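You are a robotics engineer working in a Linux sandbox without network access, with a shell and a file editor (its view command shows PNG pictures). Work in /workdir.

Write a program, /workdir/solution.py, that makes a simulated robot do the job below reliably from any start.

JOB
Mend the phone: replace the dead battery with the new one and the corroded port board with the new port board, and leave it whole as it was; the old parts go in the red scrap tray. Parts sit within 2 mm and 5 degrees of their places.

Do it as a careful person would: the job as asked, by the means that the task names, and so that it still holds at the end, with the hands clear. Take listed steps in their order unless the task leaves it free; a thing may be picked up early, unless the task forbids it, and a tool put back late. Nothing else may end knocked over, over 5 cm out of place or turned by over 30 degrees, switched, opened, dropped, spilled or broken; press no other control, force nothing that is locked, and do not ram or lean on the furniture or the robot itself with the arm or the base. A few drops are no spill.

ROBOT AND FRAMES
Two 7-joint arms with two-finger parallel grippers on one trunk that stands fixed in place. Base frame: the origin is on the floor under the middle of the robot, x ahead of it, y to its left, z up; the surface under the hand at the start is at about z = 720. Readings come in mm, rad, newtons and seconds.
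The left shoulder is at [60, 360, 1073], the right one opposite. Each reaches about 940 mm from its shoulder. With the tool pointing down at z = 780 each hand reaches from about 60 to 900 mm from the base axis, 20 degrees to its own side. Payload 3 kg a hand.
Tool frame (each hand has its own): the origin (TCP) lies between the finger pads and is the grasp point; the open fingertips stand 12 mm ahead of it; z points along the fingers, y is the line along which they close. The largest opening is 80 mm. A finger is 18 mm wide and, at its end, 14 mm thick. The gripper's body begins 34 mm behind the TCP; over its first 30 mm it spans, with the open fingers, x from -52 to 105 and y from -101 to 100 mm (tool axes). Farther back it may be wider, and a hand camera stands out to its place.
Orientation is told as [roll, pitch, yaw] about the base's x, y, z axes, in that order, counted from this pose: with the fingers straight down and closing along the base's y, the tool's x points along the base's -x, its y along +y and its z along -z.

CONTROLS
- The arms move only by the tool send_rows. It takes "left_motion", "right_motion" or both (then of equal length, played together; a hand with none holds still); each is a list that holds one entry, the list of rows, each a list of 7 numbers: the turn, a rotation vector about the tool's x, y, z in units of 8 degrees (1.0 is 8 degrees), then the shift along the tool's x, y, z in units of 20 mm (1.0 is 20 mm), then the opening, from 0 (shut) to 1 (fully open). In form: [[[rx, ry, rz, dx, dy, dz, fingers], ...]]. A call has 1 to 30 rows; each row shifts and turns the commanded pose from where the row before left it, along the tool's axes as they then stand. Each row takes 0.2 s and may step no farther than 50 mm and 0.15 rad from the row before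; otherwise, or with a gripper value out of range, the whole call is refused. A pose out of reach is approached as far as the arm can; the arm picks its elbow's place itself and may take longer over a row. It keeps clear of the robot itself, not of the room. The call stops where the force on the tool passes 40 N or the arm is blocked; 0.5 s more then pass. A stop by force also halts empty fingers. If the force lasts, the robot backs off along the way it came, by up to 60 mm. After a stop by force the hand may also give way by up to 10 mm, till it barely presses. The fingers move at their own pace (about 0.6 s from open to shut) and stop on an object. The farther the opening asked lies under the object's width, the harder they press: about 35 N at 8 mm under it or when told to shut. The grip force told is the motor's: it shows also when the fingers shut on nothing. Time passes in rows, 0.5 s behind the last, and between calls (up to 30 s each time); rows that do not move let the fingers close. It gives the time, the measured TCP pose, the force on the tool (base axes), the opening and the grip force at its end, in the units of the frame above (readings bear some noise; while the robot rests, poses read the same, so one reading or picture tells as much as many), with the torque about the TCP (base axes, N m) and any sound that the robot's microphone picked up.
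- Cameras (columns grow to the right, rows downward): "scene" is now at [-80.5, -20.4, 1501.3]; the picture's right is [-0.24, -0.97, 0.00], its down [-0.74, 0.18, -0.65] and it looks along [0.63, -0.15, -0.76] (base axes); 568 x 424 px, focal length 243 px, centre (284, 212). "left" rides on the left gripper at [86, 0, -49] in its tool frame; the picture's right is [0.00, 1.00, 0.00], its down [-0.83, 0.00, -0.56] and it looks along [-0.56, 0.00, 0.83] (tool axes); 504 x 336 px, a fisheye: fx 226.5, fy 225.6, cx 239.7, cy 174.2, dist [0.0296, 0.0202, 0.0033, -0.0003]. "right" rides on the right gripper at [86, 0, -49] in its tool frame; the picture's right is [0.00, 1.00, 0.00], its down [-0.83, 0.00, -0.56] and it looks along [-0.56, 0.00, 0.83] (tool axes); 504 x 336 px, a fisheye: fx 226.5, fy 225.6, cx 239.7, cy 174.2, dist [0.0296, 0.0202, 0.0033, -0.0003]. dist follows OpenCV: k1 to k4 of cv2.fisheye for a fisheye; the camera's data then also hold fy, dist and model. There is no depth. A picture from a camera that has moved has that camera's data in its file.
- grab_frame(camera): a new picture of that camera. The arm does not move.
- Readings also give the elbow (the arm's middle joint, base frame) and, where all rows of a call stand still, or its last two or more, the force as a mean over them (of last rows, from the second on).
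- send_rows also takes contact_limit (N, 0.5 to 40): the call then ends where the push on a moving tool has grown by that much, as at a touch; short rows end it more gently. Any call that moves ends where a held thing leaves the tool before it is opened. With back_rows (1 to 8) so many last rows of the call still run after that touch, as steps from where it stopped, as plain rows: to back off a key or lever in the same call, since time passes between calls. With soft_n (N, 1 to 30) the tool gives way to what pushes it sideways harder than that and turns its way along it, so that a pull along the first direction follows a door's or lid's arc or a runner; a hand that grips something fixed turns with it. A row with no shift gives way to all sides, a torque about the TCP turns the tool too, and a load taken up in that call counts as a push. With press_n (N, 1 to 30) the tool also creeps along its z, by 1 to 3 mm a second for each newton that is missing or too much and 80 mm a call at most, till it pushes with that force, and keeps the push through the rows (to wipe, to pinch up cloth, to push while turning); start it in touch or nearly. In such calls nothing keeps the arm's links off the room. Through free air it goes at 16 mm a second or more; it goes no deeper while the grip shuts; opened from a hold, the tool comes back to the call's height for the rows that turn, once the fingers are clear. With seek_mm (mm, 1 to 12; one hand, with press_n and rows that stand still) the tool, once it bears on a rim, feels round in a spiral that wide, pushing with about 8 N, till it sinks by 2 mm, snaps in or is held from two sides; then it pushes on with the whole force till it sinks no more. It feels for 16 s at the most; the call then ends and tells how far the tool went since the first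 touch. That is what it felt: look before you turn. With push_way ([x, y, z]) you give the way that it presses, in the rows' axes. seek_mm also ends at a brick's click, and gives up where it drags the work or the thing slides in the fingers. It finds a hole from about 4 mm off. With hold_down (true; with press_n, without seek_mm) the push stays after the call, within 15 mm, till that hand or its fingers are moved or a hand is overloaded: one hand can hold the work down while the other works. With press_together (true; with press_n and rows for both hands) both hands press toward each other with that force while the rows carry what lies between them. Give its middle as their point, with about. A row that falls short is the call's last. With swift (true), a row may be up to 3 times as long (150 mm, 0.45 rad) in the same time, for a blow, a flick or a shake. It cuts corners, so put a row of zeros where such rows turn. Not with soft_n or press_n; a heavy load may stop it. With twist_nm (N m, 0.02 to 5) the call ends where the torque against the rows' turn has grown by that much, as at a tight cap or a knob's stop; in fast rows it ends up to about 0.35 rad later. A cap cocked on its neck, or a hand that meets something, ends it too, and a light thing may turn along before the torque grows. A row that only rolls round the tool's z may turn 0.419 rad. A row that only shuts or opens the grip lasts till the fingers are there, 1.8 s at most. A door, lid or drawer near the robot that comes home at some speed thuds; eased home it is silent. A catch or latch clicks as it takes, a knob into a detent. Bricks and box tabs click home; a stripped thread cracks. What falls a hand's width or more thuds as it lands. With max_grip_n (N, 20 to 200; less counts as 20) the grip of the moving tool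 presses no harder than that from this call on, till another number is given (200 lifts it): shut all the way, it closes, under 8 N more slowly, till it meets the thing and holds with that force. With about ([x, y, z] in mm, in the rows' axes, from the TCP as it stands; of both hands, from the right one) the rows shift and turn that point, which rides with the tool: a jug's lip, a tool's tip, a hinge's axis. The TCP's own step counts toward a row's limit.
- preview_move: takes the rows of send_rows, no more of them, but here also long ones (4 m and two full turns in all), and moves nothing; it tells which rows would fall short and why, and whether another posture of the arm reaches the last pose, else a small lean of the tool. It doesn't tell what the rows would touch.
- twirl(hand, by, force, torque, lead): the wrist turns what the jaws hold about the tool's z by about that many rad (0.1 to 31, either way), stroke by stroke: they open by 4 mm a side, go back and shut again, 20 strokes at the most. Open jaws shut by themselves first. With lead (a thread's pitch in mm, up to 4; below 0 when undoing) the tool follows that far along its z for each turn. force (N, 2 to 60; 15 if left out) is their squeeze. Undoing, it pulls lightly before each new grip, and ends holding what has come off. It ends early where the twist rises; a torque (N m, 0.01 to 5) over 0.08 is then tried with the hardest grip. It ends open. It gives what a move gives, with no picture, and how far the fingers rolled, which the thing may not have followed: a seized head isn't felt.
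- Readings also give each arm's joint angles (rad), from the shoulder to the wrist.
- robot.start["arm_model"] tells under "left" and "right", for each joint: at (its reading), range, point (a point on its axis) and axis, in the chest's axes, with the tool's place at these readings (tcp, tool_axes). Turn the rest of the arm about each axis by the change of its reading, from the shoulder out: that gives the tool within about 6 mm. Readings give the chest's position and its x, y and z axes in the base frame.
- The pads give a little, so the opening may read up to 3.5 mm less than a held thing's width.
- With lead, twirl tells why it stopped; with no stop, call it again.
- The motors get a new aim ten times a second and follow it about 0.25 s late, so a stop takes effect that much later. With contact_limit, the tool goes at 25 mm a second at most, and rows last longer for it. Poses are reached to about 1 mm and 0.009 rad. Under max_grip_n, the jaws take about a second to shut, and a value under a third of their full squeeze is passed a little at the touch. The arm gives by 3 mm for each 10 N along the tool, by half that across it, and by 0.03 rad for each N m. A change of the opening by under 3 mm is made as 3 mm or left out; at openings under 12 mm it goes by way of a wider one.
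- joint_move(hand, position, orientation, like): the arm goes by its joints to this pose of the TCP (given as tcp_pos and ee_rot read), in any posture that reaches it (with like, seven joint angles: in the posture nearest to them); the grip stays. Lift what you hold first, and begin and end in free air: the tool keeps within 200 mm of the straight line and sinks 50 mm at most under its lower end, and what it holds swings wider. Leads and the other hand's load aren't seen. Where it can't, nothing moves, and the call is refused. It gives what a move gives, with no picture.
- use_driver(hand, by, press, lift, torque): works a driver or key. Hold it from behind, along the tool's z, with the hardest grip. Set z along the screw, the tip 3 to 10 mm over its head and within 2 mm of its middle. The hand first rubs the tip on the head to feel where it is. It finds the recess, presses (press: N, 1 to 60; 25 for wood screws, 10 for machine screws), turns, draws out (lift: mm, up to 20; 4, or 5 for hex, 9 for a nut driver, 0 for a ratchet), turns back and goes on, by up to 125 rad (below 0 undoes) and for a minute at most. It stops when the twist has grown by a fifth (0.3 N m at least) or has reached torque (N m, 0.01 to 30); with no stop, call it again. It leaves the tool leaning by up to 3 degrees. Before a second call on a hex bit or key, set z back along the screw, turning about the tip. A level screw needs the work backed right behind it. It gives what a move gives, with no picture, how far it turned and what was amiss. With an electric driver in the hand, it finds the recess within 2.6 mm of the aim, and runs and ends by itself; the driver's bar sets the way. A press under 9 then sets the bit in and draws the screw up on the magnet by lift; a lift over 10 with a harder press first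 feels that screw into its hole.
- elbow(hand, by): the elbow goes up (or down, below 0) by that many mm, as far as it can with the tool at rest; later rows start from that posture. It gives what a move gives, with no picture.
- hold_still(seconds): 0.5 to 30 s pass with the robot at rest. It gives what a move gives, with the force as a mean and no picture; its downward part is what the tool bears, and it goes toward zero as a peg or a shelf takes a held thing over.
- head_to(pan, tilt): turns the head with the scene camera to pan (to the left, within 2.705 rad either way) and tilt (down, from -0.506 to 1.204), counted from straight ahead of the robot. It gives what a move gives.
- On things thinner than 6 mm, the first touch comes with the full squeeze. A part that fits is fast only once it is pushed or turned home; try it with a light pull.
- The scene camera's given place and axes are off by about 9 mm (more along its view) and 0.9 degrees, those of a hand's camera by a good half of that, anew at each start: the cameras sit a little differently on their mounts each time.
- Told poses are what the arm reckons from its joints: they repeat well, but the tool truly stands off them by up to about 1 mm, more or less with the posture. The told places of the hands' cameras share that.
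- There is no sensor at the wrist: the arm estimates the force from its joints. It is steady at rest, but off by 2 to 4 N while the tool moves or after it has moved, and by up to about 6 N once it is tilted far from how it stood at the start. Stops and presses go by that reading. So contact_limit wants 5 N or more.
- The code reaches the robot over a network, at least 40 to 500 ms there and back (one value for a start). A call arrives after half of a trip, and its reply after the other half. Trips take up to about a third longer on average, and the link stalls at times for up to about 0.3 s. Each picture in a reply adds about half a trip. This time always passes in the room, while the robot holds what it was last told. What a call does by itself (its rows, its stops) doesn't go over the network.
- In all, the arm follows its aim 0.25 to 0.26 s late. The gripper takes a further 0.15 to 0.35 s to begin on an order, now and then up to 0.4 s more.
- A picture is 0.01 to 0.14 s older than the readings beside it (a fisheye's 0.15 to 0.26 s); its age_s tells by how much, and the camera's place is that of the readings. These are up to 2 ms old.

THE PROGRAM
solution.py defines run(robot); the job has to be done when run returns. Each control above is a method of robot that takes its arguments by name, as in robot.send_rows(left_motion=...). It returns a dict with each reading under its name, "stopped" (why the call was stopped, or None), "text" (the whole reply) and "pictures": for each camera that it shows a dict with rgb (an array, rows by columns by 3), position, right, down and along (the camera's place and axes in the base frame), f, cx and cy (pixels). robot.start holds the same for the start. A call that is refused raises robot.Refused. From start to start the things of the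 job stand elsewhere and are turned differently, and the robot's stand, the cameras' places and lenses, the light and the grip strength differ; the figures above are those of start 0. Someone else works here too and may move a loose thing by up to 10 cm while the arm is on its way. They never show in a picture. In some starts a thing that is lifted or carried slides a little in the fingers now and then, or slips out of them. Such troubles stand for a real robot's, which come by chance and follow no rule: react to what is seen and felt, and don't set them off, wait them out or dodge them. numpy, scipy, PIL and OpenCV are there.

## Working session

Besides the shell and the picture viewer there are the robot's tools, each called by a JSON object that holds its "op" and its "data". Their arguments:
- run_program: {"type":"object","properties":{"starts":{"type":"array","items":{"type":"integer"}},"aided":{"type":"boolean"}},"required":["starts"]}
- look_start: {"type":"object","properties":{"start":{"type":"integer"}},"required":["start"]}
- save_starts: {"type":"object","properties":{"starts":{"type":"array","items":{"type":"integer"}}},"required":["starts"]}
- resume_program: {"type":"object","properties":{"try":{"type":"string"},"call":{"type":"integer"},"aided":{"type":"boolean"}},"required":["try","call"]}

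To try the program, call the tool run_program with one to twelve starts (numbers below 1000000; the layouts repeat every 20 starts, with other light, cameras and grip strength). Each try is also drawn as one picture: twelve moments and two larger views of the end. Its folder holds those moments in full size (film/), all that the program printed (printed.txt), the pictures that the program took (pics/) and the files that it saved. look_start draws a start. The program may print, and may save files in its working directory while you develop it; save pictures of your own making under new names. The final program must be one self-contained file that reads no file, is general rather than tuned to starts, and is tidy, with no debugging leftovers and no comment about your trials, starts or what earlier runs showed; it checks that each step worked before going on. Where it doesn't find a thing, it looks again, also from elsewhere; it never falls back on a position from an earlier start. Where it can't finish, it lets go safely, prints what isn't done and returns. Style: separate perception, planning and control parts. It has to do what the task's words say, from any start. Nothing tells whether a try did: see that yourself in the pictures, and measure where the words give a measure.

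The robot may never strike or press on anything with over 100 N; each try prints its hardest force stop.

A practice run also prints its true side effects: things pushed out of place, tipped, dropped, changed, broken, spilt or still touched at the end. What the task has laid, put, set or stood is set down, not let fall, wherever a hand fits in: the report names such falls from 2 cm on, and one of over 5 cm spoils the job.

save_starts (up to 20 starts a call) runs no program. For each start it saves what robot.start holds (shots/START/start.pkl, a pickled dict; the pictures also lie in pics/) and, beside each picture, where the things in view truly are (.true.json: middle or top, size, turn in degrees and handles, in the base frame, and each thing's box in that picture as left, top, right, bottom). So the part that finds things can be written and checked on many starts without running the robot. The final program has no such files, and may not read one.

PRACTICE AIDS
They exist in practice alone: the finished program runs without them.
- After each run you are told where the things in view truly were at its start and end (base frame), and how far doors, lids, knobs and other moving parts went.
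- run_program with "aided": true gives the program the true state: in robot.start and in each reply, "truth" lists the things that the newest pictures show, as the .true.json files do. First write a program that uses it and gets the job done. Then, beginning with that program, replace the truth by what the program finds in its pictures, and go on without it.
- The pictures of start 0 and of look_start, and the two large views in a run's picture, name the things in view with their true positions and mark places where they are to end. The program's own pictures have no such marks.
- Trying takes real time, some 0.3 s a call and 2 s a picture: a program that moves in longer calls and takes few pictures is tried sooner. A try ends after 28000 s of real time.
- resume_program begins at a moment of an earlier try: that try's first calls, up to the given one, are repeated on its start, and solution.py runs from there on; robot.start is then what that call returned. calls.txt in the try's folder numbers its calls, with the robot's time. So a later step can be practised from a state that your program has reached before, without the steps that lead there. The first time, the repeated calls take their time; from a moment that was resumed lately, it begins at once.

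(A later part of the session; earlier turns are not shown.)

```bash
cd /workdir; cat src/d_plan.py src/e_control.py
```

```text
# ======================================================================================
# Planning
# ======================================================================================

WIDEST, FINGERTIP = 80.0, 12.0
FINGER_SECTIONS = [(18, 14, -3, FINGERTIP), (22, 27, -34, -3)]
PALM = [box(92, 204, -130, -34, x=-6), box(80, 60, -90, -34, x=70)]     # with the camera
CARRY_HEIGHTS = TABLE + np.array([50, 58, 60, 62, 66, 72, 85, 120, 180, 260, 340])
LOOK_HEIGHT = TABLE + 62        # the least one of the tool; the fingertips just clear the phone
# The tool with its fingertips at the origin, closing along x, its camera toward y.
ACROSS = np.array([[0, 1, 0, 0], [1, 0, 0, 0], [0, 0, -1, FINGERTIP], [0, 0, 0, 1]])
TABLETOP = box(4000, 4000, 0, TABLE - 1)
QUARTERS = (0, 2, 1, 3)         # quarter turns, the lengthwise ones first
WIDE_VIEW = 240.0               # the extent of table that a searching look takes in
PULLS = (0, 35, 70, 105)        # toward the shoulder, to look at what is nearly out of reach


def finger_solids(opening, shut=None):
    """The fingers in the tool's frame, with the room that they sweep to the width shut."""
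    inner = (opening if shut is None else shut) / 2
    solids = []
    for side, (width, thickness, back, front) in product((1, -1), FINGER_SECTIONS):
        outer = opening / 2 + thickness
        solids.append(box(width, outer - inner, back, front, y=side * (inner + outer) / 2))
    return solids


def hand_solids(opening, shut=None):
    return PALM + finger_solids(opening, shut)


class Reach:
    """What one arm can reach, reckoned from its lengths and the range of its last joint."""

    def __init__(self, start, side):
        model = start["arm_model"][side]
        points, axes = np.array(model["point"]), np.array(model["axis"])
        hand = model["tcp"] - points[4]
        self.shoulder = start["chest position"] + points[0] @ np.array(start["chest axes"])
        self.upper_arm, self.forearm = np.linalg.norm(points[[3, 4]] - points[[0, 3]], axis=1)
        self.behind, self.beside = abs(hand @ axes[-1]), np.linalg.norm(np.cross(hand, axes[-1]))
        self.sense = -np.sign(axes[-1] @ model["tool_axes"][2])
        self.limits = model["range"][-1]
        self.middle = 0.0       # yaw less bearing at which the last joint is in mid-range
        self.rest = motion(self.shoulder + [330, 0, 40], (0, np.pi, 0))

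    def bearing(self, tool):
        return np.arctan2(*(tool[:2, 3] - self.shoulder[:2])[::-1])

    def note_wrist(self, tool, angle):
        self.middle = (yaw_of(tool) - self.bearing(tool)
                       - self.sense * (angle - np.mean(self.limits)))

    def twist(self, tool):
        return wrapped(yaw_of(tool) - self.bearing(tool) - self.middle)

    def wrist(self, tool):
        """The wrist's distance from the shoulder, and the angle between that line and the tool."""
        x, y, z = transform(inverse(tool), self.shoulder)
        out, down = np.hypot(x, y) - self.beside, -z - self.behind
        return np.hypot(out, down), np.arctan2(out, down)

    def slack(self, tool):
        """How much farther the arm could stretch."""
        return 0.98 * (self.upper_arm + self.forearm) - self.wrist(tool)[0]

    def covers(self, tool):
        """Whether the arm gets there without folding up or bending its wrist over backward."""
        span, angle = self.wrist(tool)
        if self.slack(tool) < 0 or span < self.forearm / 2:
            return False
        bend = angle - np.arccos((self.forearm ** 2 + span ** 2 - self.upper_arm ** 2)
                                 / (2 * self.forearm * span))
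        return bend > -0.05 and abs(self.twist(tool)) < np.ptp(self.limits) / 2 - 0.3

    def leaning(self, frame, angle):
        """The frame tipped about its origin so that its top comes toward the shoulder."""
        bearing = self.bearing(frame)
        turn = angle * np.array([np.sin(bearing), -np.cos(bearing), 0])
        return motion(frame[:3, 3], turn) @ motion(-frame[:3, 3]) @ frame

    def path(self, start, end, step, eased=False):
        """Poses on the straight way to end, turning the way round that the wrist allows."""
        spin = self.twist(end) - self.twist(start) + self.bearing(end) - self.bearing(start)
        lean = turn_of(inverse(start) @ pose(yaw=-spin) @ end)
        shift = end[:3, 3] - start[:3, 3]
        rows = max(np.linalg.norm(shift) / step, (abs(spin) + np.linalg.norm(lean)) / 0.14)
        shares = np.linspace(0, 1, int(rows * (np.pi / 2 if eased else 1)) + 2)[1:]
        waypoints = []
        for share in (1 - np.cos(np.pi * shares)) / 2 if eased else shares:
            waypoints.append(pose(yaw=share * spin) @ start @ motion(turn=share * lean))
            waypoints[-1][:3, 3] = start[:3, 3] + share * shift
        return waypoints


def fits(reach, tool, solids, obstacles):
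    return reach.covers(tool) and not collide(placed(solids, tool), obstacles)


def route(reach, start, end, solids, obstacles):
    """The corners of the lowest clear way up from start and over to above end."""
    solids = [solid.grown(3) for solid in solids]
    for height in CARRY_HEIGHTS:
        corners = [at_height(tool, max(tool[2, 3], height)) for tool in (start, end)]
        if not any(collide(placed(solids, tool), obstacles) for tool in reach.path(*corners, 10)):
            return corners
    raise Mishap("the way is blocked")


def stance(place, extent):
    """A tool pose whose camera looks steeply down on a thing of this extent along its y."""
    camera_height = max(106, 0.8 * extent + 20)
    tool = levelled(place) @ pose(y=0.42 * extent - 70, z=camera_height - 61) @ ACROSS
    return at_height(tool, max(tool[2, 3], LOOK_HEIGHT))


def in_sight(tool, points):
    """Whether points lie well inside the picture of the hand's camera."""
    rays = unit(transform(inverse(tool @ NOMINAL_MOUNT), points))
    return np.all((rays[:, 2] > np.cos(FISHEYE_RIM)) & (np.abs(rays[:, 1]) < 0.62))


def footprint(size):
    """Points spread over the underside of a thing."""
    return np.array(list(product(*[np.linspace(-0.5, 0.5, 7)] * 2, [0]))) * size


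def stereo_stances(reach, place, size, obstacles):
    """Pairs of tool poses, side by side, from which to look at a place; the best first."""
    solids = [solid.grown(5) for solid in PALM]
    inward, outline = unit(reach.shoulder[:2] - place[:2, 3]), transform(place, footprint(size))
    options = product(PULLS, np.radians([0, 45, -45, 90, -90, 135, -135, 180]))
    for pull, turn in sorted(options, key=lambda option: option[0] + 70 * abs(option[1])):
        extent = np.abs([np.sin(turn), np.cos(turn)]) @ size[:2]
        middle = pose(*pull * inward, pull / 2) @ stance(levelled(place) @ pose(yaw=turn), extent)
        pair = [middle @ pose(y=side) for side in (-28, 28)]
        if all(fits(reach, tool, solids, obstacles) and in_sight(tool, outline) for tool in pair):
            yield pair


def circling_stances(reach, place, extent, obstacles):
    """Tool poses from which to look at a place from all sides.

    They stand by turns left and right of it: views that all turn about one axis could not
    tell a turn of the camera on the hand from a turn of the thing.
    """
    solids = [solid.grown(20) for solid in hand_solids(WIDEST)]
    inward = unit(reach.shoulder[:2] - place[:2, 3])
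    for sixth in (0, 1, 2, -1, -2, 3):
        tool = stance(levelled(place) @ pose(yaw=sixth * np.pi / 3), extent)
        options = [pose(*pull * inward) @ tool @ pose(y=35 * (-1) ** sixth) for pull in PULLS]
        yield from islice((tool for tool in options if fits(reach, tool, solids, obstacles)), 1)


def plan_probe(bench):
    """A pose in which the open fingers stand on the clamp's base, astride the phone."""
    for along in (-30, 0, 30, -60, 60):
        tool = bench.places[PHONE] @ pose(y=along, z=CLAMP_BASE) @ ACROSS
        if not collide(placed(finger_solids(WIDEST), raised(tool, 1)), bench.solids(berth=3)):
            return tool
    raise Failed("the base of the phone's clamp is covered")


@dataclass
class Grip:
    part: Model
    hold: np.ndarray        # the tool's pose in the part's frame
    width: float            # of the part between the fingers
    opening: float          # of the fingers before and after
    plain: bool             # upright and across the part, as its seat wants it
    deeper: float           # how much farther down the fingertips feel for what is under them


def grips(part, play=10):
    """All ways to hold a part, the best first; the open fingers have this much play round it."""
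    lowest = 1.8 if part.catch else 0.9
    lifts = np.linspace(lowest, part.height - 1.6, 3)
    leans, shifts = (0, 0.3, -0.3, 0.55, -0.55), (0, -0.22, 0.22, -0.44, 0.44)
    for lean, quarters, lift, shift in product(leans, QUARTERS, lifts, shifts):
        width, length = np.roll(part.size[:2], quarters)
        if width + play <= WIDEST:
            hold = (pose(yaw=quarters * np.pi / 2)
                    @ motion((0, shift * length, lift + 9 * abs(lean)), (lean, 0, 0)) @ ACROSS)
            plain = not (lean or quarters % 2) and abs(shift) < 0.3
            yield Grip(part, hold, width, width + play, plain, lift - lowest)


def can_hold(reach, grip, place, obstacles):
    solids = hand_solids(grip.opening, grip.width)
    return fits(reach, place @ grip.hold, solids, [TABLETOP, *obstacles])


class Seat:
    """The goal of a part's own place in the phone."""
    holder = PHONE

    def reached(self, bench, part, within=1.4):
        seat, place = bench.seat(part), bench.places[part]
        return (apart(seat, place) < within and turned(seat, place) < within / 20
                and abs(seat[2, 3] - place[2, 3]) < within + 0.8)

    def spots(self, bench, reach, grip):
        seat = bench.seat(grip.part)
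        if grip.plain and can_hold(reach, grip, raised(seat, 4), bench.solids(without=grip.part)):
            yield seat


class Scrap:
    """The goal of lying in the scrap tray."""
    holder = TRAY

    def reached(self, bench, part):
        inside = box(TRAY.width - 2, TRAY.length - 2, 1, TRAY.height).carried(bench.places[TRAY])
        return inside.holds(transform(bench.places[part], footprint(part.size))).all()

    def spots(self, bench, reach, grip):
        obstacles = bench.solids(without=grip.part, berth=4)
        offsets = sorted(product(range(-48, 49, 8), repeat=2),
                         key=lambda offset: np.hypot(offset[0] / 3, abs(offset[1]) - 30))
        floors, leans = (TRAY_FLOOR, TRAY_FLOOR + DEAD_BATTERY.height), (0, 0.15, 0.3, 0.55)
        for floor, lean, quarters, offset in product(floors, leans, QUARTERS, offsets):
            flat = bench.places[TRAY] @ pose(*offset, floor, quarters * np.pi / 2)
            spot = reach.leaning(flat, lean)
            if not reach.covers(spot @ grip.hold):
                continue
            load = placed(grip.part.solids + placed(hand_solids(grip.opening), grip.hold), spot)
            spot = raised(spot, flat[2, 3] - min(solid.bottom for solid in load))
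            if (can_hold(reach, grip, raised(spot, 0.5), obstacles)
                    and not collide(placed(grip.part.solids, raised(flat, 0.5)), obstacles)):
                yield spot


class Aside:
    """The goal of lying on the bare table, within easy reach and with room for the fingers."""
    holder = None

    def reached(self, bench, part):
        return bench.places[part][2, 3] < TABLE + 2.5

    def spots(self, bench, reach, grip):
        part, phone = grip.part, bench.places[PHONE]
        obstacles = bench.solids(without=part, berth=8)
        room = [box(part.width + 38, part.length + 12, 0, part.height), *placed(PALM, ACROSS)]
        underside, options = footprint(part.size), []
        for x, y, turn in product(*[range(-300, 301, 12)] * 2, (0, np.pi / 2, -np.pi / 2)):
            spot = phone @ pose(x, y, 0, turn)
            margin, slack = bench.margin(transform(spot, underside)), reach.slack(spot @ grip.hold)
            if margin > 15 and slack > 8:
                tightness = 4 * max(70 - margin, 0) + 3 * max(STRAY - slack, 0)
                options.append((np.hypot(x, y) + 120 * abs(turn) + tightness, spot))
        for _, spot in sorted(options, key=lambda option: option[0]):
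            if (not collide(placed(room, spot), obstacles)
                    and can_hold(reach, grip, spot, obstacles)):
                yield spot


SEAT, SCRAP, ASIDE = Seat(), Scrap(), Aside()


def usable_grips(bench, reach, part):
    """The grips with which an arm can take a part from where it lies, the roomiest first."""
    place = bench.places[part]
    if SEAT.reached(bench, part, within=2):
        for grip in grips(part):
            if grip.plain and can_hold(reach, grip, raised(place, 4), bench.solids(without=part)):
                # Round a part without a catch, the fingertips stand on the ribs of its pocket.
                yield grip if part.catch else replace(grip, opening=grip.width + 3, deeper=5)
        return
    for play, berth in (10, 2), (5, 1.5), (4, 0):
        obstacles = bench.solids(without=part, berth=berth)
        yield from (grip for grip in grips(part, play) if can_hold(reach, grip, place, obstacles))


@dataclass
class Transfer:
    reach: Reach
    grip: Grip
    goal: object
    spot: np.ndarray


def plan_transfer(bench, reaches, part, goal, misses):
    """A part's next move: to its goal or, where no grip serves both ends, aside first.

    misses are the poses of the tool in which the part could not be taken before.
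    """
    for stage, reach in product((goal, ASIDE), reaches):
        for grip in islice(usable_grips(bench, reach, part), 60):
            if not any(alike(bench.places[part] @ grip.hold, miss) for miss in misses):
                for spot in stage.spots(bench, reach, grip):
                    return Transfer(reach, grip, stage, spot)
    return None


@dataclass
class Drag:
    reach: Reach
    start: np.ndarray       # the tool, with its shut fingertips on the part
    shift: np.ndarray


def plan_drag(bench, reaches, part):
    """The shortest slide that takes a hemmed-in part to where the fingers fit round it."""
    place, obstacles = bench.places[part], bench.solids(without=part)
    body, roomy = part.solids[0].carried(place), bench.solids(without=part, berth=3)
    lying = at_height(levelled(place), max(TABLE, body.bottom) + 1)
    for length, angle, reach in product((20, 40, 60, 90), np.radians(range(0, 360, 15)), reaches):
        shift = pose(length * np.cos(angle), length * np.sin(angle))
        spot = shift @ lying
        if (bench.margin(transform(spot, footprint(part.size))) < 15
                or collide(placed(part.solids, spot), roomy)
                or not any(can_hold(reach, grip, spot, roomy) for grip in grips(part))):
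            continue
        for quarters in QUARTERS:
            start = levelled(place @ pose(z=part.height, yaw=quarters * np.pi / 2)) @ ACROSS
            solids = [*hand_solids(0), body.grown([-4, -4, -1.5]).carried(inverse(start))]
            way = reach.path(start, shift @ start, 5)
            if all(fits(reach, tool, solids, obstacles) for tool in way):
                return Drag(reach, start, shift)
    raise Failed(f"no hand can get at the {part.name}")


# ======================================================================================
# Control
# ======================================================================================

FINGERS_DOWN = np.diag([-1.0, 1, -1, 1])
ROW_SHIFT, ROW_TURN, ROWS_PER_CALL = 20.0, np.radians(8), 30
TOUCH_FORCE, GUARD_FORCE, GRIP_FORCE, PUSH_FORCE = 6, 10, 20, 29
GIVE_ACROSS = 0.15      # mm for each newton
STANDOFF = 7.0          # the last stretch before a touch, which is crept


class Arm:
    """One arm: where it is told to be (aim), where it is (tool) and what it feels and hears."""

    def __init__(self, robot, side):
        self.robot, self.side = robot, side
        self.reach = Reach(robot.start, side)
        self.mount, self.height_error, self.calibrated = NOMINAL_MOUNT, 0.0, False
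        self.grip, self.heard, self.stuck = None, "", False
        self._read(robot.start)
        self.aim, self.aim_opening = self.tool, WIDEST

    def _read(self, reply):
        turn = Rotation.from_euler("xyz", reply[f"{self.side}_ee_rot"]).as_rotvec()
        told = motion(reply[f"{self.side}_tcp_pos"], turn) @ FINGERS_DOWN
        self.tool = raised(told, -self.height_error)
        self.opening = reply[f"{self.side}_opening"]
        self.force = np.array(reply[f"{self.side}_ft_force"])
        self.reach.note_wrist(self.tool, reply[f"{self.side}_joint angles"][-1])
        self.heard += str(reply.get("heard", ""))

    def _order(self, control, **arguments):
        """Call one of the robot's controls; gives why it stopped early, or None."""
        try:
            reply = control(**arguments)
        except self.robot.Refused as refusal:
            raise Mishap(f"the robot refused a move: {refusal}") from refusal
        self._read(reply)
        return reply["stopped"]

    def _follow(self, waypoints, **options):
        """Play one row for each waypoint; gives why the robot stopped early, or None."""
        for begin in range(0, len(waypoints), ROWS_PER_CALL):
            rows, aims = [], [self.aim]
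            for waypoint in waypoints[begin:begin + ROWS_PER_CALL]:
                step = inverse(aims[-1]) @ waypoint
                # Rows count in hundredths, so each one takes up what the last left over.
                row = np.round([*turn_of(step) / ROW_TURN, *step[:3, 3] / ROW_SHIFT], 2)
                aims.append(aims[-1] @ motion(row[3:] * ROW_SHIFT, row[:3] * ROW_TURN))
                rows.append([*row.tolist(), float(self.aim_opening / WIDEST)])
            stop = self._order(self.robot.send_rows, **{f"{self.side}_motion": [rows]}, **options)
            self.aim = aims[-1]
            if stop:
                nearest = min(aims, key=lambda aim: distance(aim, self.tool))
                on_line = "row's line" in stop and apart(nearest, self.tool) < 1.5
                self.aim = at_height(nearest, self.tool[2, 3]) if on_line else self.tool
                return stop
            if distance(self.aim, self.tool) > 30:
                self._give_up_aim()
        return None

    def _give_up_aim(self):
        self.aim, self.stuck = self.tool, True
        raise Mishap(f"the {self.side} hand fell short of its aim")

    def unwind(self):
        """Go to rest by the joints, which frees an arm that has run into their ends."""
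        self._order(self.robot.joint_move, hand=self.side, position=self.reach.rest[:3, 3].tolist(),
                    orientation=[0, 0, 0], like=self.robot.start[f"{self.side}_joint angles"])
        self.aim, self.stuck = self.tool, False

    def load(self):
        """What the hand holds, in the tool's frame."""
        return placed(self.grip.part.solids, inverse(self.grip.hold)) if self.grip else []

    def solids(self):
        """The hand and its load, with the room that the fingers are about to sweep."""
        narrow, wide = sorted([self.opening, self.aim_opening])
        return hand_solids(wide, narrow) + self.load()

    def move(self, *targets, step=40.0):
        """Move through free air from target to target, easing in and out."""
        waypoints = [waypoint for start, end in zip((self.aim, *targets), targets)
                     for waypoint in self.reach.path(start, end, step, eased=True)]
        goal = targets[-1]
        for _ in range(3):
            stop = self._follow([*waypoints, goal])
            if stop:
                raise Mishap(f"the {self.side} hand was {stop}")
            if distance(goal, self.tool) < 3 and turned(goal, self.tool) < 0.025:
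                return
            self.aim = self.tool
            waypoints = self.reach.path(self.aim, goal, 10)
        self._give_up_aim()

    def creep(self, depth, step=0.6, force=TOUCH_FORCE):
        """Go straight down by depth or till something is touched; true if it was."""
        waypoints = self.reach.path(self.aim, raised(self.aim, -depth), step)
        return bool(self._follow(waypoints, contact_limit=force))

    def descend(self, target, beyond=0.0, within=1.5):
        """From above, line up on target and come down on it; true if something was touched."""
        near = raised(target, STANDOFF)
        depth = self.tool[2, 3] - near[2, 3]
        if depth > 8 and self.creep(depth, step=3, force=GUARD_FORCE):
            return True
        self.move(near, step=10)
        for _ in range(4):
            error = (near - self.tool)[:3, 3]
            if np.abs(error[:2]).max() <= within:
                break
            self._follow([pose(*0.6 * error[:2]) @ self.aim])
        return self.creep((self.aim[2, 3] + self.tool[2, 3]) / 2 - target[2, 3] + beyond)

    def open_to(self, width, rise):
        self.aim_opening = min(width, WIDEST)
        self._follow([raised(self.aim, rise)] * 3)
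        self.grip = None

    def close(self):
        self.aim_opening = 0
        self._follow([self.aim] * 4, max_grip_n=GRIP_FORCE)

    def holds(self):
        return self.grip is not None and abs(self.opening - self.grip.width) < 5

    def check_grip(self):
        if not self.holds():
            raise Mishap(f"the {self.grip.part.name} is not held; the fingers are "
                         f"{self.opening:.0f} mm apart")

    def slide(self, shift):
        """From a touch, move along the table while pressing lightly on what was touched."""
        self._follow(self.reach.path(self.aim, shift @ self.aim, 3), press_n=TOUCH_FORCE)
        self.aim = at_height(self.aim, self.tool[2, 3])

    def push_till_snap(self):
        """From a touch, push straight down ever harder, then ease off; true if a catch took."""
        rest, way, self.heard = self.force, [self.aim], ""
        while "snap" not in self.heard and self.force[2] < PUSH_FORCE and len(way) < 11:
            sideways = np.clip(GIVE_ACROSS * (self.force - rest)[:2], -0.8, 0.8)
            if self._follow([pose(*sideways, -1.8) @ self.aim]):
                break
            way.append(self.aim)
        self._follow(way[::-1])
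        return "snap" in self.heard

    def set_height(self, height):
        """From now on, count the tool's present height as this one. The camera's stays."""
        error = self.tool[2, 3] - height
        self.height_error += error
        self.tool, self.aim = raised(self.tool, -error), raised(self.aim, -error)
        self.mount = raised(self.mount, -error)

    def look(self):
        """A view from the hand's camera once it is at rest; the fingers and their load block it."""
        for _ in range(3):
            before = self.tool
            self._follow([self.aim])
            if distance(before, self.tool) < 0.5:
                break
        picture = self.robot.grab_frame(camera=self.side)["pictures"][self.side]
        fingers = [solid.grown(2.5) for solid in finger_solids(self.opening)]
        return View(picture, self.tool, self.mount, placed(fingers + self.load(), self.tool))
```

```bash
cd /workdir; cat src/f_job.py; ls runs/030_start604 runs/030_start604/pics | head -80; cat runs/030_start604/printed.txt runs/030_start605/printed.txt
```

```text
# ======================================================================================
# The job
# ======================================================================================

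STEPS = [
    ("take off the back cover", COVER, ASIDE),
    ("take out the coil plate", COIL, ASIDE),
    ("take out the loudspeaker", SPEAKER, ASIDE),
    ("put the dead battery in the scrap tray", DEAD_BATTERY, SCRAP),
    ("put the corroded port board in the scrap tray", OLD_BOARD, SCRAP),
    ("fit the new port board", NEW_BOARD, SEAT),
    ("fit the new battery", NEW_BATTERY, SEAT),
    ("refit the loudspeaker", SPEAKER, SEAT),
    ("refit the coil plate", COIL, SEAT),
    ("refit the back cover", COVER, SEAT),
    ("see that the dead battery is still in the tray", DEAD_BATTERY, SCRAP),
    ("see that the corroded port board is still in the tray", OLD_BOARD, SCRAP),
]
ATTEMPTS = 12
HEAD_POSES = [(0, 0.85), (-0.35, 0.85), (0.35, 0.85), (0, 0.6), (0, 1.1)]


class Repair:
    """Works with one arm at a time, while the other waits at rest."""

    def __init__(self, robot):
        self.robot = robot
        self.arm, self.idle = Arm(robot, "right"), Arm(robot, "left")
        self.bench = None
        self.misses = []        # poses of the tool in which the present part could not be taken
        self.lost = {TRAY}      # holders to be looked for closely before the next move
        self.fresh = set()      # holders that were, just before the present move

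    def persist(self, action, *arguments):
        """Repeat an action, recovering from its mishaps, till it tells that it is through."""
        for _ in range(ATTEMPTS):
            try:
                self.recover()
                if action(*arguments):
                    return
            except Mishap as mishap:
                print(f"Trying again: {mishap}.")
        raise Failed(f"{ATTEMPTS} attempts were not enough")

    # ---- Getting ready

    def prepare(self):
        for arm in (self.arm, self.idle):
            arm.move(at_height(arm.aim, arm.reach.rest[2, 3]), arm.reach.rest)
        self.bench = self.survey()
        tray = self.bench.places[TRAY] @ ACROSS
        if self.idle.reach.slack(tray) > self.arm.reach.slack(tray):
            self.arm, self.idle = self.idle, self.arm
        self.calibrate()
        return True

    def survey(self):
        for pan, tilt in HEAD_POSES:
            self.robot.head_to(pan=pan, tilt=tilt)
            try:
                return Bench(View(self.robot.grab_frame(camera="scene")["pictures"]["scene"]))
            except Failed as trouble:
                print(f"Looking again: {trouble}.")
        raise Failed("the phone, the scrap tray and the new parts were not all found")

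    def find_phone(self, model):
        """The phone's rough place, as a camera that is not yet calibrated can tell it."""
        guess = self.bench.places[PHONE]
        pairs = stereo_stances(self.arm.reach, guess, (WIDE_VIEW, WIDE_VIEW, 0), self.obstacles())
        for tools in islice(pairs, 4):
            sighting = detect(self.look_from(tools), model, guess, STRAY, freedoms=FREE)
            if sighting.score > SURE:
                return levelled(sighting.pose)
        raise Mishap(f"the {self.arm.side} camera does not find the phone")

    def calibrate(self):
        """Find how the camera sits on the hand, then feel for the height of the clamp's base."""
        arm, bench = self.arm, self.bench
        if arm.calibrated:
            return
        model = CLOSED_PHONE if SEAT.reached(bench, COVER) else bench.looks_of(PHONE)
        phone = self.find_phone(model)
        if not self.idle.calibrated:
            # The whole map still shares the error of the head's camera.
            bench.shift((phone - bench.places[PHONE])[:2, 3])
        bench.note(PHONE, at_height(phone, TABLE))
        # How high the phone seems to stand tells, roughly, how far up the hand the camera sits.
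        arm.mount = raised(arm.mount, phone[2, 3] - TABLE)
        tools = circling_stances(arm.reach, bench.places[PHONE], PHONE.length, self.obstacles())
        views = self.look_from(sorted(tools, key=arm.reach.twist))
        if len(views) < 2:
            raise Failed(f"the {arm.side} camera does not get over the phone")
        mount, sighting = fit_mount(views, model, bench.places[PHONE], arm.mount)
        if sighting.score < SURE:
            raise Mishap(f"the {arm.side} camera's pictures of the phone do not agree")
        arm.mount = mount
        bench.note(PHONE, sighting.pose)
        bench.track(views)
        astride = plan_probe(bench)
        self.travel(astride)
        if not arm.descend(astride, beyond=10) or arm.tool[2, 3] > astride[2, 3] + 5:
            raise Mishap("the base of the phone's clamp was not felt")
        arm.set_height(astride[2, 3])
        arm.calibrated = True

    def change_arms(self):
        self.withdraw()
        self.arm, self.idle = self.idle, self.arm
        self.calibrate()

    # ---- Getting about

    def obstacles(self):
        return self.bench.solids(without=self.arm.grip and self.arm.grip.part) if self.bench else []

    def way_to(self, tool):
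        return route(self.arm.reach, self.arm.aim, tool, self.arm.solids(), self.obstacles())

    def travel(self, tool):
        """Go to above a pose of the tool."""
        self.arm.move(*self.way_to(raised(tool, STANDOFF)), step=25 if self.arm.grip else 40)

    def withdraw(self):
        self.travel(self.arm.reach.rest)
        return True

    # ---- Looking

    def look_from(self, tools):
        views = []
        for tool in tools:
            self.arm.move(*self.way_to(tool), tool)
            views.append(self.arm.look())
        return views

    def locate(self, thing):
        """Measure where a thing is, searching for it if it is not where it was; true if found.

        A poor sighting counts only at the thing's last place or if another one bears it out.
        """
        doubtful = []
        for choice, guess in enumerate(self.guesses(thing)):
            seen = self.inspect(thing, guess, choice % 4)
            if (seen.score > CLEAR
                    or seen.score > SURE and any(alike(seen.pose, other) for other in doubtful)
                    or seen.score > LIKELY and alike(seen.pose, self.bench.places[thing])):
                self.bench.note(thing, seen.pose)
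                return True
            if seen.score > SURE:
                doubtful.append(seen.pose)
        return False

    def guesses(self, thing):
        """The thing's last place, then what looks like it from higher up and from all sides."""
        last = self.bench.places[thing]
        yield last
        print(f"Searching for the {thing.name}.")
        for offset in [(0, 0), (-STRAY, 0), (STRAY, 0), (0, -STRAY), (0, STRAY)]:
            area = pose(*offset) @ levelled(last)
            for tool in circling_stances(self.arm.reach, area, WIDE_VIEW, self.obstacles()):
                sighting = self.bench.spot(self.look_from([tool]), thing, area)
                if sighting.score > LIKELY:
                    yield sighting.pose

    def inspect(self, thing, guess, choice):
        """A sighting from close by; choice picks the side from which to look."""
        for _ in range(3):
            mine, other = (arm.reach.slack(levelled(guess) @ ACROSS)
                           for arm in (self.arm, self.idle))
            if mine < min(0, other):
                self.change_arms()
            pairs = stereo_stances(self.arm.reach, guess, thing.size, self.obstacles())
            pairs = list(islice(pairs, choice + 1))
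            if not pairs:
                return Sighting(guess, 0)
            sighting = self.bench.spot(self.look_from(pairs[-1]), thing, guess)
            if sighting.score < LIKELY or apart(sighting.pose, guess) < 0.4 * thing.radius:
                break
            guess = sighting.pose
        return sighting

    # ---- Moving a part

    def advance(self, part, goal):
        """Make a part's next move; true instead if it is seen at its goal and sits fast there."""
        self.calibrate()
        # Where the fingers missed the part, another one may have come to lie in their way.
        neighbours = self.bench.neighbours(part) if self.misses else []
        for thing in (*self.lost, *neighbours, part):
            if not self.locate(thing) and thing not in neighbours:
                raise Failed(f"the {thing.name} is nowhere to be seen")
        self.fresh, self.lost = self.lost, set()
        if goal.reached(self.bench, part) and (goal is not SEAT or self.fasten(part)):
            return True
        reaches = self.arm.reach, self.idle.reach
        plan = (plan_transfer(self.bench, reaches, part, goal, self.misses)
                or plan_drag(self.bench, reaches, part))
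        if plan.reach is self.idle.reach:
            self.change_arms()
        elif isinstance(plan, Drag):
            self.drag(part, plan.start, plan.shift)
        else:
            self.pick(plan.grip)
            self.put(plan.goal, plan.spot)
        return False

    def drag(self, part, start, shift):
        self.arm.aim_opening = 0
        self.travel(start)
        if not self.arm.descend(start, beyond=5):
            raise Mishap(f"the fingertips did not feel the {part.name}")
        self.arm.slide(shift)
        self.bench.note(part, shift @ self.bench.places[part])

    def pick(self, grip):
        arm, target = self.arm, self.bench.places[grip.part] @ grip.hold
        self.misses.append(target)
        arm.aim_opening = grip.opening
        self.travel(target)
        arm.descend(target, beyond=grip.deeper, within=(grip.opening - grip.width) / 6)
        if arm.tool[2, 3] > target[2, 3] + 2.2:
            raise Mishap(f"the fingers did not get down round the {grip.part.name}")
        arm.close()
        # Closing centres and squares the part; along the pads it stays where it lay.
        along, _, deep = transform(inverse(target), arm.tool[:3, 3])
        arm.grip = replace(grip, hold=grip.hold @ pose(along, 0, deep), opening=grip.width + 8)
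        arm.check_grip()
        arm.move(raised(arm.aim, 9), step=4)
        arm.check_grip()
        self.misses, arm.heard = [], ""

    def put(self, goal, spot):
        """Set the held part down at spot or, if that will not do, elsewhere at its goal."""
        blocked = []
        for _ in range(4):
            self.travel(spot @ self.arm.grip.hold)
            seen = self.check_spot(goal.holder, spot) if goal.holder else spot
            if apart(seen, spot) < 5:
                if self.lower(seen, exact=goal is SEAT):
                    return
                blocked.append(seen)
            spot = self.free_spot(goal, blocked)
        raise Mishap(f"the {self.arm.grip.part.name} would not go down in its place")

    def free_spot(self, goal, blocked=()):
        for spot in goal.spots(self.bench, self.arm.reach, self.arm.grip):
            if all(apart(spot, other) > 25 for other in blocked):
                return spot
        raise Mishap(f"there is no room to put the {self.arm.grip.part.name} down")

    def check_spot(self, holder, spot):
        """Look at the holder under the held part; gives where spot on it now lies."""
        before = self.bench.places[holder]
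        if holder in self.bench.track([self.arm.look()]) and holder not in self.fresh:
            self.lost.add(holder)
            raise Mishap(f"the {holder.name} is not where it was")
        return self.bench.places[holder] @ inverse(before) @ spot

    def lower(self, spot, exact):
        """Lower the held part on spot and let go; false if it does not come to rest there."""
        arm, target = self.arm, spot @ self.arm.grip.hold
        arm.check_grip()
        touched = arm.descend(target, beyond=6, within=0.5 if exact else 1.5)
        arm.check_grip()
        # It may have slid down between the pads, by its own height at the most.
        if not touched or arm.tool[2, 3] > target[2, 3] + arm.grip.part.height + 1:
            return False
        self.release(ease=0 if exact else 1.5)
        return True

    def release(self, ease=0.0):
        """Open the fingers, rising by ease so that they drag nothing along."""
        arm, grip = self.arm, self.arm.grip
        self.bench.note(grip.part, self.bench.rested(grip.part, arm.tool @ inverse(grip.hold)))
        arm.open_to(max(grip.opening, arm.opening + 8), ease)

    def fasten(self, part):
        """Push a seated part home if it has a catch; true if it then sits fast."""
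        arm = self.arm
        if not part.catch or "snap" in arm.heard:
            return True
        top = self.bench.seat(part) @ pose(z=part.height) @ ACROSS
        arm.aim_opening = 20
        self.travel(top)
        if arm.descend(top, beyond=7) and arm.tool[2, 3] < top[2, 3] + 3.5:
            arm.push_till_snap()
        return self.locate(part) and "snap" in arm.heard and SEAT.reached(self.bench, part)

    def recover(self):
        """After a mishap, set down what the hand still holds and free the arm."""
        if self.arm.holds():
            try:
                self.put(ASIDE, self.free_spot(ASIDE))
            except Mishap:
                if self.arm.holds():
                    self.arm.creep(self.arm.tool[2, 3] - TABLE - FINGERTIP, step=2)
        if self.arm.grip:
            self.release()
        if self.arm.stuck:
            self.arm.unwind()


def run(robot):
    repair, left = Repair(robot), list(STEPS)
    try:
        repair.persist(repair.prepare)
        while left:
            words, part, goal = left[0]
            repair.persist(repair.advance, part, goal)
            print(f"Done: {words}.")
            left.pop(0)
    except Failed as trouble:
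        print(f"Stopped: {trouble}.")
        print(f"Not done: {'; '.join(words for words, _, _ in left)}.")
    try:
        repair.persist(repair.withdraw)
    except Failed as trouble:
        print(f"Not done: draw the hand back; {trouble}.")
runs/030_start604:
calls.txt
film
film.png
pics
printed.txt
solution.py

runs/030_start604/pics:
000_left.json
000_left.png
000_right.json
000_right.png
000_scene.json
000_scene.png
005_scene.json
005_scene.png
009_right.json
009_right.png
012_right.json
012_right.png
016_right.json
016_right.png
020_right.json
020_right.png
023_right.json
023_right.png
027_right.json
027_right.png
031_right.json
031_right.png
042_right.json
042_right.png
045_right.json
045_right.png
049_right.json
049_right.png
052_right.json
052_right.png
069_right.json
069_right.png
072_right.json
072_right.png
076_right.json
076_right.png
079_right.json
079_right.png
096_right.json
096_right.png
099_right.json
099_right.png
102_right.json
102_right.png
106_right.json
106_right.png
121_right.json
121_right.png
125_right.json
125_right.png
128_right.json
128_right.png
132_right.json
132_right.png
143_right.json
143_right.png
146_right.json
146_right.png
150_right.json
150_right.png
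153_right.json
153_right.png
157_right.json
157_right.png
162_right.json
162_right.png
165_right.json
165_right.png
169_right.json
169_right.png
172_right.json
Done: take off the back cover.
Done: take out the coil plate.
Done: take out the loudspeaker.
Trying again: the right hand was stopped in row 12 (right hand): the held thing left the tool; the commanded pose is now the measured one.
Searching for the dead battery.
Stopped: the dead battery is nowhere to be seen.
Not done: put the dead battery in the scrap tray; put the corroded port board in the scrap tray; fit the new port board; fit the new battery; refit the loudspeaker; refit the coil plate; refit the back cover; see that the dead battery is still in the tray; see that the corroded port board is still in the tray.
Done: take off the back cover.
Done: take out the coil plate.
Done: take out the loudspeaker.
Done: put the dead battery in the scrap tray.
Trying again: the right hand was stopped in row 10 (right hand): the held thing left the tool; the commanded pose is now the measured one.
Done: put the corroded port board in the scrap tray.
Done: fit the new port board.
Done: fit the new battery.
Trying again: the loudspeaker is not held; the fingers are 0 mm apart.
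Stopped: no hand can get at the loudspeaker.
Not done: refit the loudspeaker; refit the coil plate; refit the back cover; see that the dead battery is still in the tray; see that the corroded port board is still in the tray.
```

```bash
cd /workdir; cat dev/s7.py | head -40; cat dev/sv.py dev/hooks.py dev/build.sh; sed -n 125,150p runs/030_start604/calls.txt | cut -c1-200; ls runs/030_start605/pics/*.png | tail -12; tail -25 runs/030_start605/calls.txt | cut -c1-160
```

```text
exec(open('/workdir/dev/sv.py').read())
def pics(r): return sorted(glob.glob('/workdir/runs/%s/pics/*_[rl]*.png'%r))
def im(f):
    a=np.ascontiguousarray(np.array(Image.open(f).convert('RGB'))[::-1,::-1]); cv2.putText(a,f.split('start')[1].replace('/pics/',' ')[:-4],(6,20),0,.6,(255,255,0),2); return a
p=pics('028_start511')[-14:-4]
for f in p: print(f[-13:-4],json.load(open(f[:-4]+'.json'))['position'])
save(grid([im(f) for f in p[1:]],3),'a')
save(grid([im(pics('028_start%d'%k)[-1]) for k in (511,512,513,514,515,516,517,518,519,525,527,530)],4),'b')
exec(open('/workdir/dev/pv.py').read())
import json
from PIL import Image
def S(path):
    P=json.load(open(path+'.json')); P['rgb']=np.array(Image.open(path+'.png').convert('RGB')); return View(P)


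# ---- development hooks
import pickle as _pk, time as _tm, traceback as _tb
np.set_printoptions(suppress=True, linewidth=200, precision=2)
def desc(T): return np.r_[T[:3,3],np.degrees(Rotation.from_matrix(T[:3,:3]@(FINGERS_DOWN[:3,:3] if T[2,2]<0 else np.eye(3))).as_euler('xyz'))].round(1)
LOG=open('log.txt','w'); JL=open('joints.txt','w')
def log(*a): LOG.write(' '.join(map(str,a))+'\n'); LOG.flush()
KEY=('new port board','new battery','back cover','red scrap tray','new parts mat','leaflet','clamped phone','loudspeaker','coil plate','dead battery','corroded port board')
class Spy:
    def __init__(s, r): s.r=r; s.start=r.start; s.Refused=r.Refused; s.n=0; s.pics=0; s.truth={}
    def __getattr__(s, k):
        f=getattr(s.r,k)
        def call(**kw):
            if s.n>900 or s.pics>260: raise RuntimeError('practice cap')
            d=f(**kw); s.n+=1; s.pics+=k=='grab_frame'
            if k=='grab_frame':
                log(s.n,'pic',kw['camera'])
                if kw['camera']=='scene': _pk.dump(d['pictures']['scene'],open('s%03d.pkl'%s.n,'wb'))
            elif k=='send_rows':
                h='left' if 'left_motion' in kw else 'right'
                JL.write(' '.join(map(str,[s.n,int(h=='left'),*d[h+'_tcp_pos'],*d[h+'_ee_rot'],*d[h+'_joint angles'],int('out of reach' in d['text'])]))+'\n'); JL.flush()
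                log('%d t%.0f %s n%d %s %s o%.1f g%.0f F%s %s %s %s'%(s.n,d['t'],h[0],len(kw[h+'_motion'][0]),np.array(d[h+'_tcp_pos']),np.degrees(d[h+'_ee_rot']).round(1),d[h+'_opening'],d[h+'_gripper_force'],np.array(d[h+'_ft_force']),'CL' if 'contact_limit' in kw else '',d.get('heard',''),'touch' if 'as much as was asked' in (d['stopped'] or '') else ('STOP '+d['stopped'][:200] if d['stopped'] else '')))
            for t in d.get('truth') or []:
                if t['name'] not in KEY or 'centre' not in t: continue
                v=np.array([*t.get('centre',t.get('top')),t['yaw'],t.get('tilt',0)]); o=s.truth.get(t['name'])
                if o is None or np.abs((v-o+180)%360-180).max()>1.5:
                    s.truth[t['name']]=v
                    if o is not None: log('   truth',t['name'],v)
            return d
        return call
def _wrap(owner,name,after):
    f=getattr(owner,name) if not isinstance(owner,dict) else owner[name]
    def g(*a,**k):
        t=_tm.process_time(); r=f(*a,**k); after(r,_tm.process_time()-t,*a,**k); return r
    if isinstance(owner,dict): owner[name]=g
    else: setattr(owner,name,g)
def _state():
    b=REP[0].bench
    return dict(places={k.name:v for k,v in b.places.items()},centre=b.grid.centre,side=REP[0].arm.side,arms={a.side:(a.mount,a.height_error,a.calibrated) for a in (REP[0].arm,REP[0].idle)})
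def _look(v,t,arm,**k):
    _pk.dump(dict(rgb=v.rgb.astype(np.uint8),f=v.focal[0],fy=v.focal[1],cx=v.centre[0],cy=v.centre[1],dist=v.distortion,model='fisheye',tool=v.tool,mount=arm.mount,open=arm.opening,blockers=[(b.frame,b.half) for b in v.blockers],hold=arm.grip and (arm.grip.part.name,arm.grip.hold),truth=dict(SPY[0].truth),state=_state()),open('p%03d.pkl'%SPY[0].n,'wb'))
def _spot(r,t,b,views,thing,guess):
    log('  SPOT',SPY[0].n,thing.name,'%.2f'%r.score,desc(r.pose),'vs guess',desc(inverse(guess)@r.pose)[[0,1,2,5]],('seat %s'%desc(inverse(b.seat(thing))@r.pose) if thing.seat is not None and apart(b.seat(thing),r.pose)<15 else ''),'%.1fs'%t)
REP,SPY=[],[]
_wrap(Arm,'look',_look); _wrap(Bench,'spot',_spot)
_wrap(Repair,'__init__',lambda r,t,s,robot:REP.append(s))
_note=Bench.note
def _note2(b,thing,place):
    if thing in HOLDERS and (apart(place,b.places[thing])>1.2 or turned(place,b.places[thing])>.01): log('    NOTE',thing.name,desc(inverse(b.places[thing])@place)[[0,1,5]])
    _note(b,thing,place)
Bench.note=_note2
_wrap(Bench,'track',lambda r,t,b,v:len(v)==1 and log('    track',[(h.name[:5],round(float(fit(v,b.looks_of(h),b.places[h]).score),2)) for h in r]))
_wrap(Bench,'__init__',lambda r,t,b,v:log('  BENCH',{k.name:desc(p)[[0,1,5]].tolist() for k,p in b.places.items() if k.seat is None}))
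_wrap(Arm,'set_height',lambda r,t,a,h:log('  HEIGHT',a.side,round(a.height_error,2),desc(inverse(NOMINAL_MOUNT)@a.mount)))
_wrap(globals(),'fit_mount',lambda r,t,v,*a:log('  MOUNT',len(v),'%.2f'%r[1].score,desc(r[1].pose),'%.1fs'%t))
_wrap(globals(),'plan_transfer',lambda r,t,b,rs,p,g,m:r and log('  PLAN',p.name,type(r.goal).__name__,desc(r.grip.hold@inverse(ACROSS)),round(r.grip.deeper,1),round(r.grip.opening-r.grip.width),desc(r.spot),'%.1fs'%t))
_wrap(globals(),'plan_drag',lambda r,t,b,rs,p:log('  DRAG',p.name,desc(r.start),r.shift[:2,3],'%.1fs'%t))
_print=print
def print(*a): a[0][:4] in ("Done","Tryi","Sear") or _print(*a); log('##',*a)
_run=run
def run(robot):
    SPY.append(Spy(robot)); t=_tm.time()
    try: _run(SPY[0])
    except Exception as e: log(_tb.format_exc()); print("CRASH",repr(e))
    finally: log('real',round(_tm.time()-t),'cpu',round(_tm.process_time()))
#!/bin/bash
cd /workdir; cat src/[a-f]_*.py "$@" > solution.py; python3 -m py_compile solution.py && wc -l solution.py
125 224.2 s send_rows
126 225.0 s send_rows
127 225.1 s grab_frame
128 230.8 s send_rows
129 231.6 s send_rows
130 231.7 s grab_frame
131 240.9 s send_rows
132 243.3 s send_rows
133 244.2 s send_rows
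134 244.3 s grab_frame
135 250.1 s send_rows
136 250.9 s send_rows
137 251.0 s grab_frame
138 258.8 s send_rows
139 259.6 s send_rows
140 259.9 s grab_frame
141 265.3 s send_rows
142 266.1 s send_rows
143 266.2 s grab_frame
144 272.2 s send_rows
145 273.0 s send_rows
146 273.1 s grab_frame
147 281.5 s send_rows
148 283.9 s send_rows
149 284.7 s send_rows
150 284.8 s grab_frame
runs/030_start605/pics/284_right.png
runs/030_start605/pics/287_right.png
runs/030_start605/pics/290_right.png
runs/030_start605/pics/293_right.png
runs/030_start605/pics/303_right.png
runs/030_start605/pics/306_right.png
runs/030_start605/pics/309_right.png
runs/030_start605/pics/312_right.png
runs/030_start605/pics/316_right.png
runs/030_start605/pics/319_right.png
runs/030_start605/pics/322_right.png
runs/030_start605/pics/325_right.png
262 470.1 s send_rows
263 471.0 s send_rows
264 471.1 s grab_frame
265 473.1 s send_rows
266 473.9 s send_rows
267 474.0 s grab_frame
268 476.3 s send_rows
269 477.4 s send_rows
270 477.5 s grab_frame
271 479.4 s send_rows
272 480.3 s send_rows
273 480.4 s grab_frame
274 489.6 s send_rows
275 490.5 s send_rows
276 490.6 s grab_frame
277 492.6 s send_rows
278 493.4 s send_rows
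279 493.6 s grab_frame
280 501.3 s send_rows
281 502.2 s send_rows
282 502.3 s grab_frame
283 504.3 s send_rows
284 505.1 s send_rows
285 505.3 s grab_frame
286 517.7 s send_rows
```

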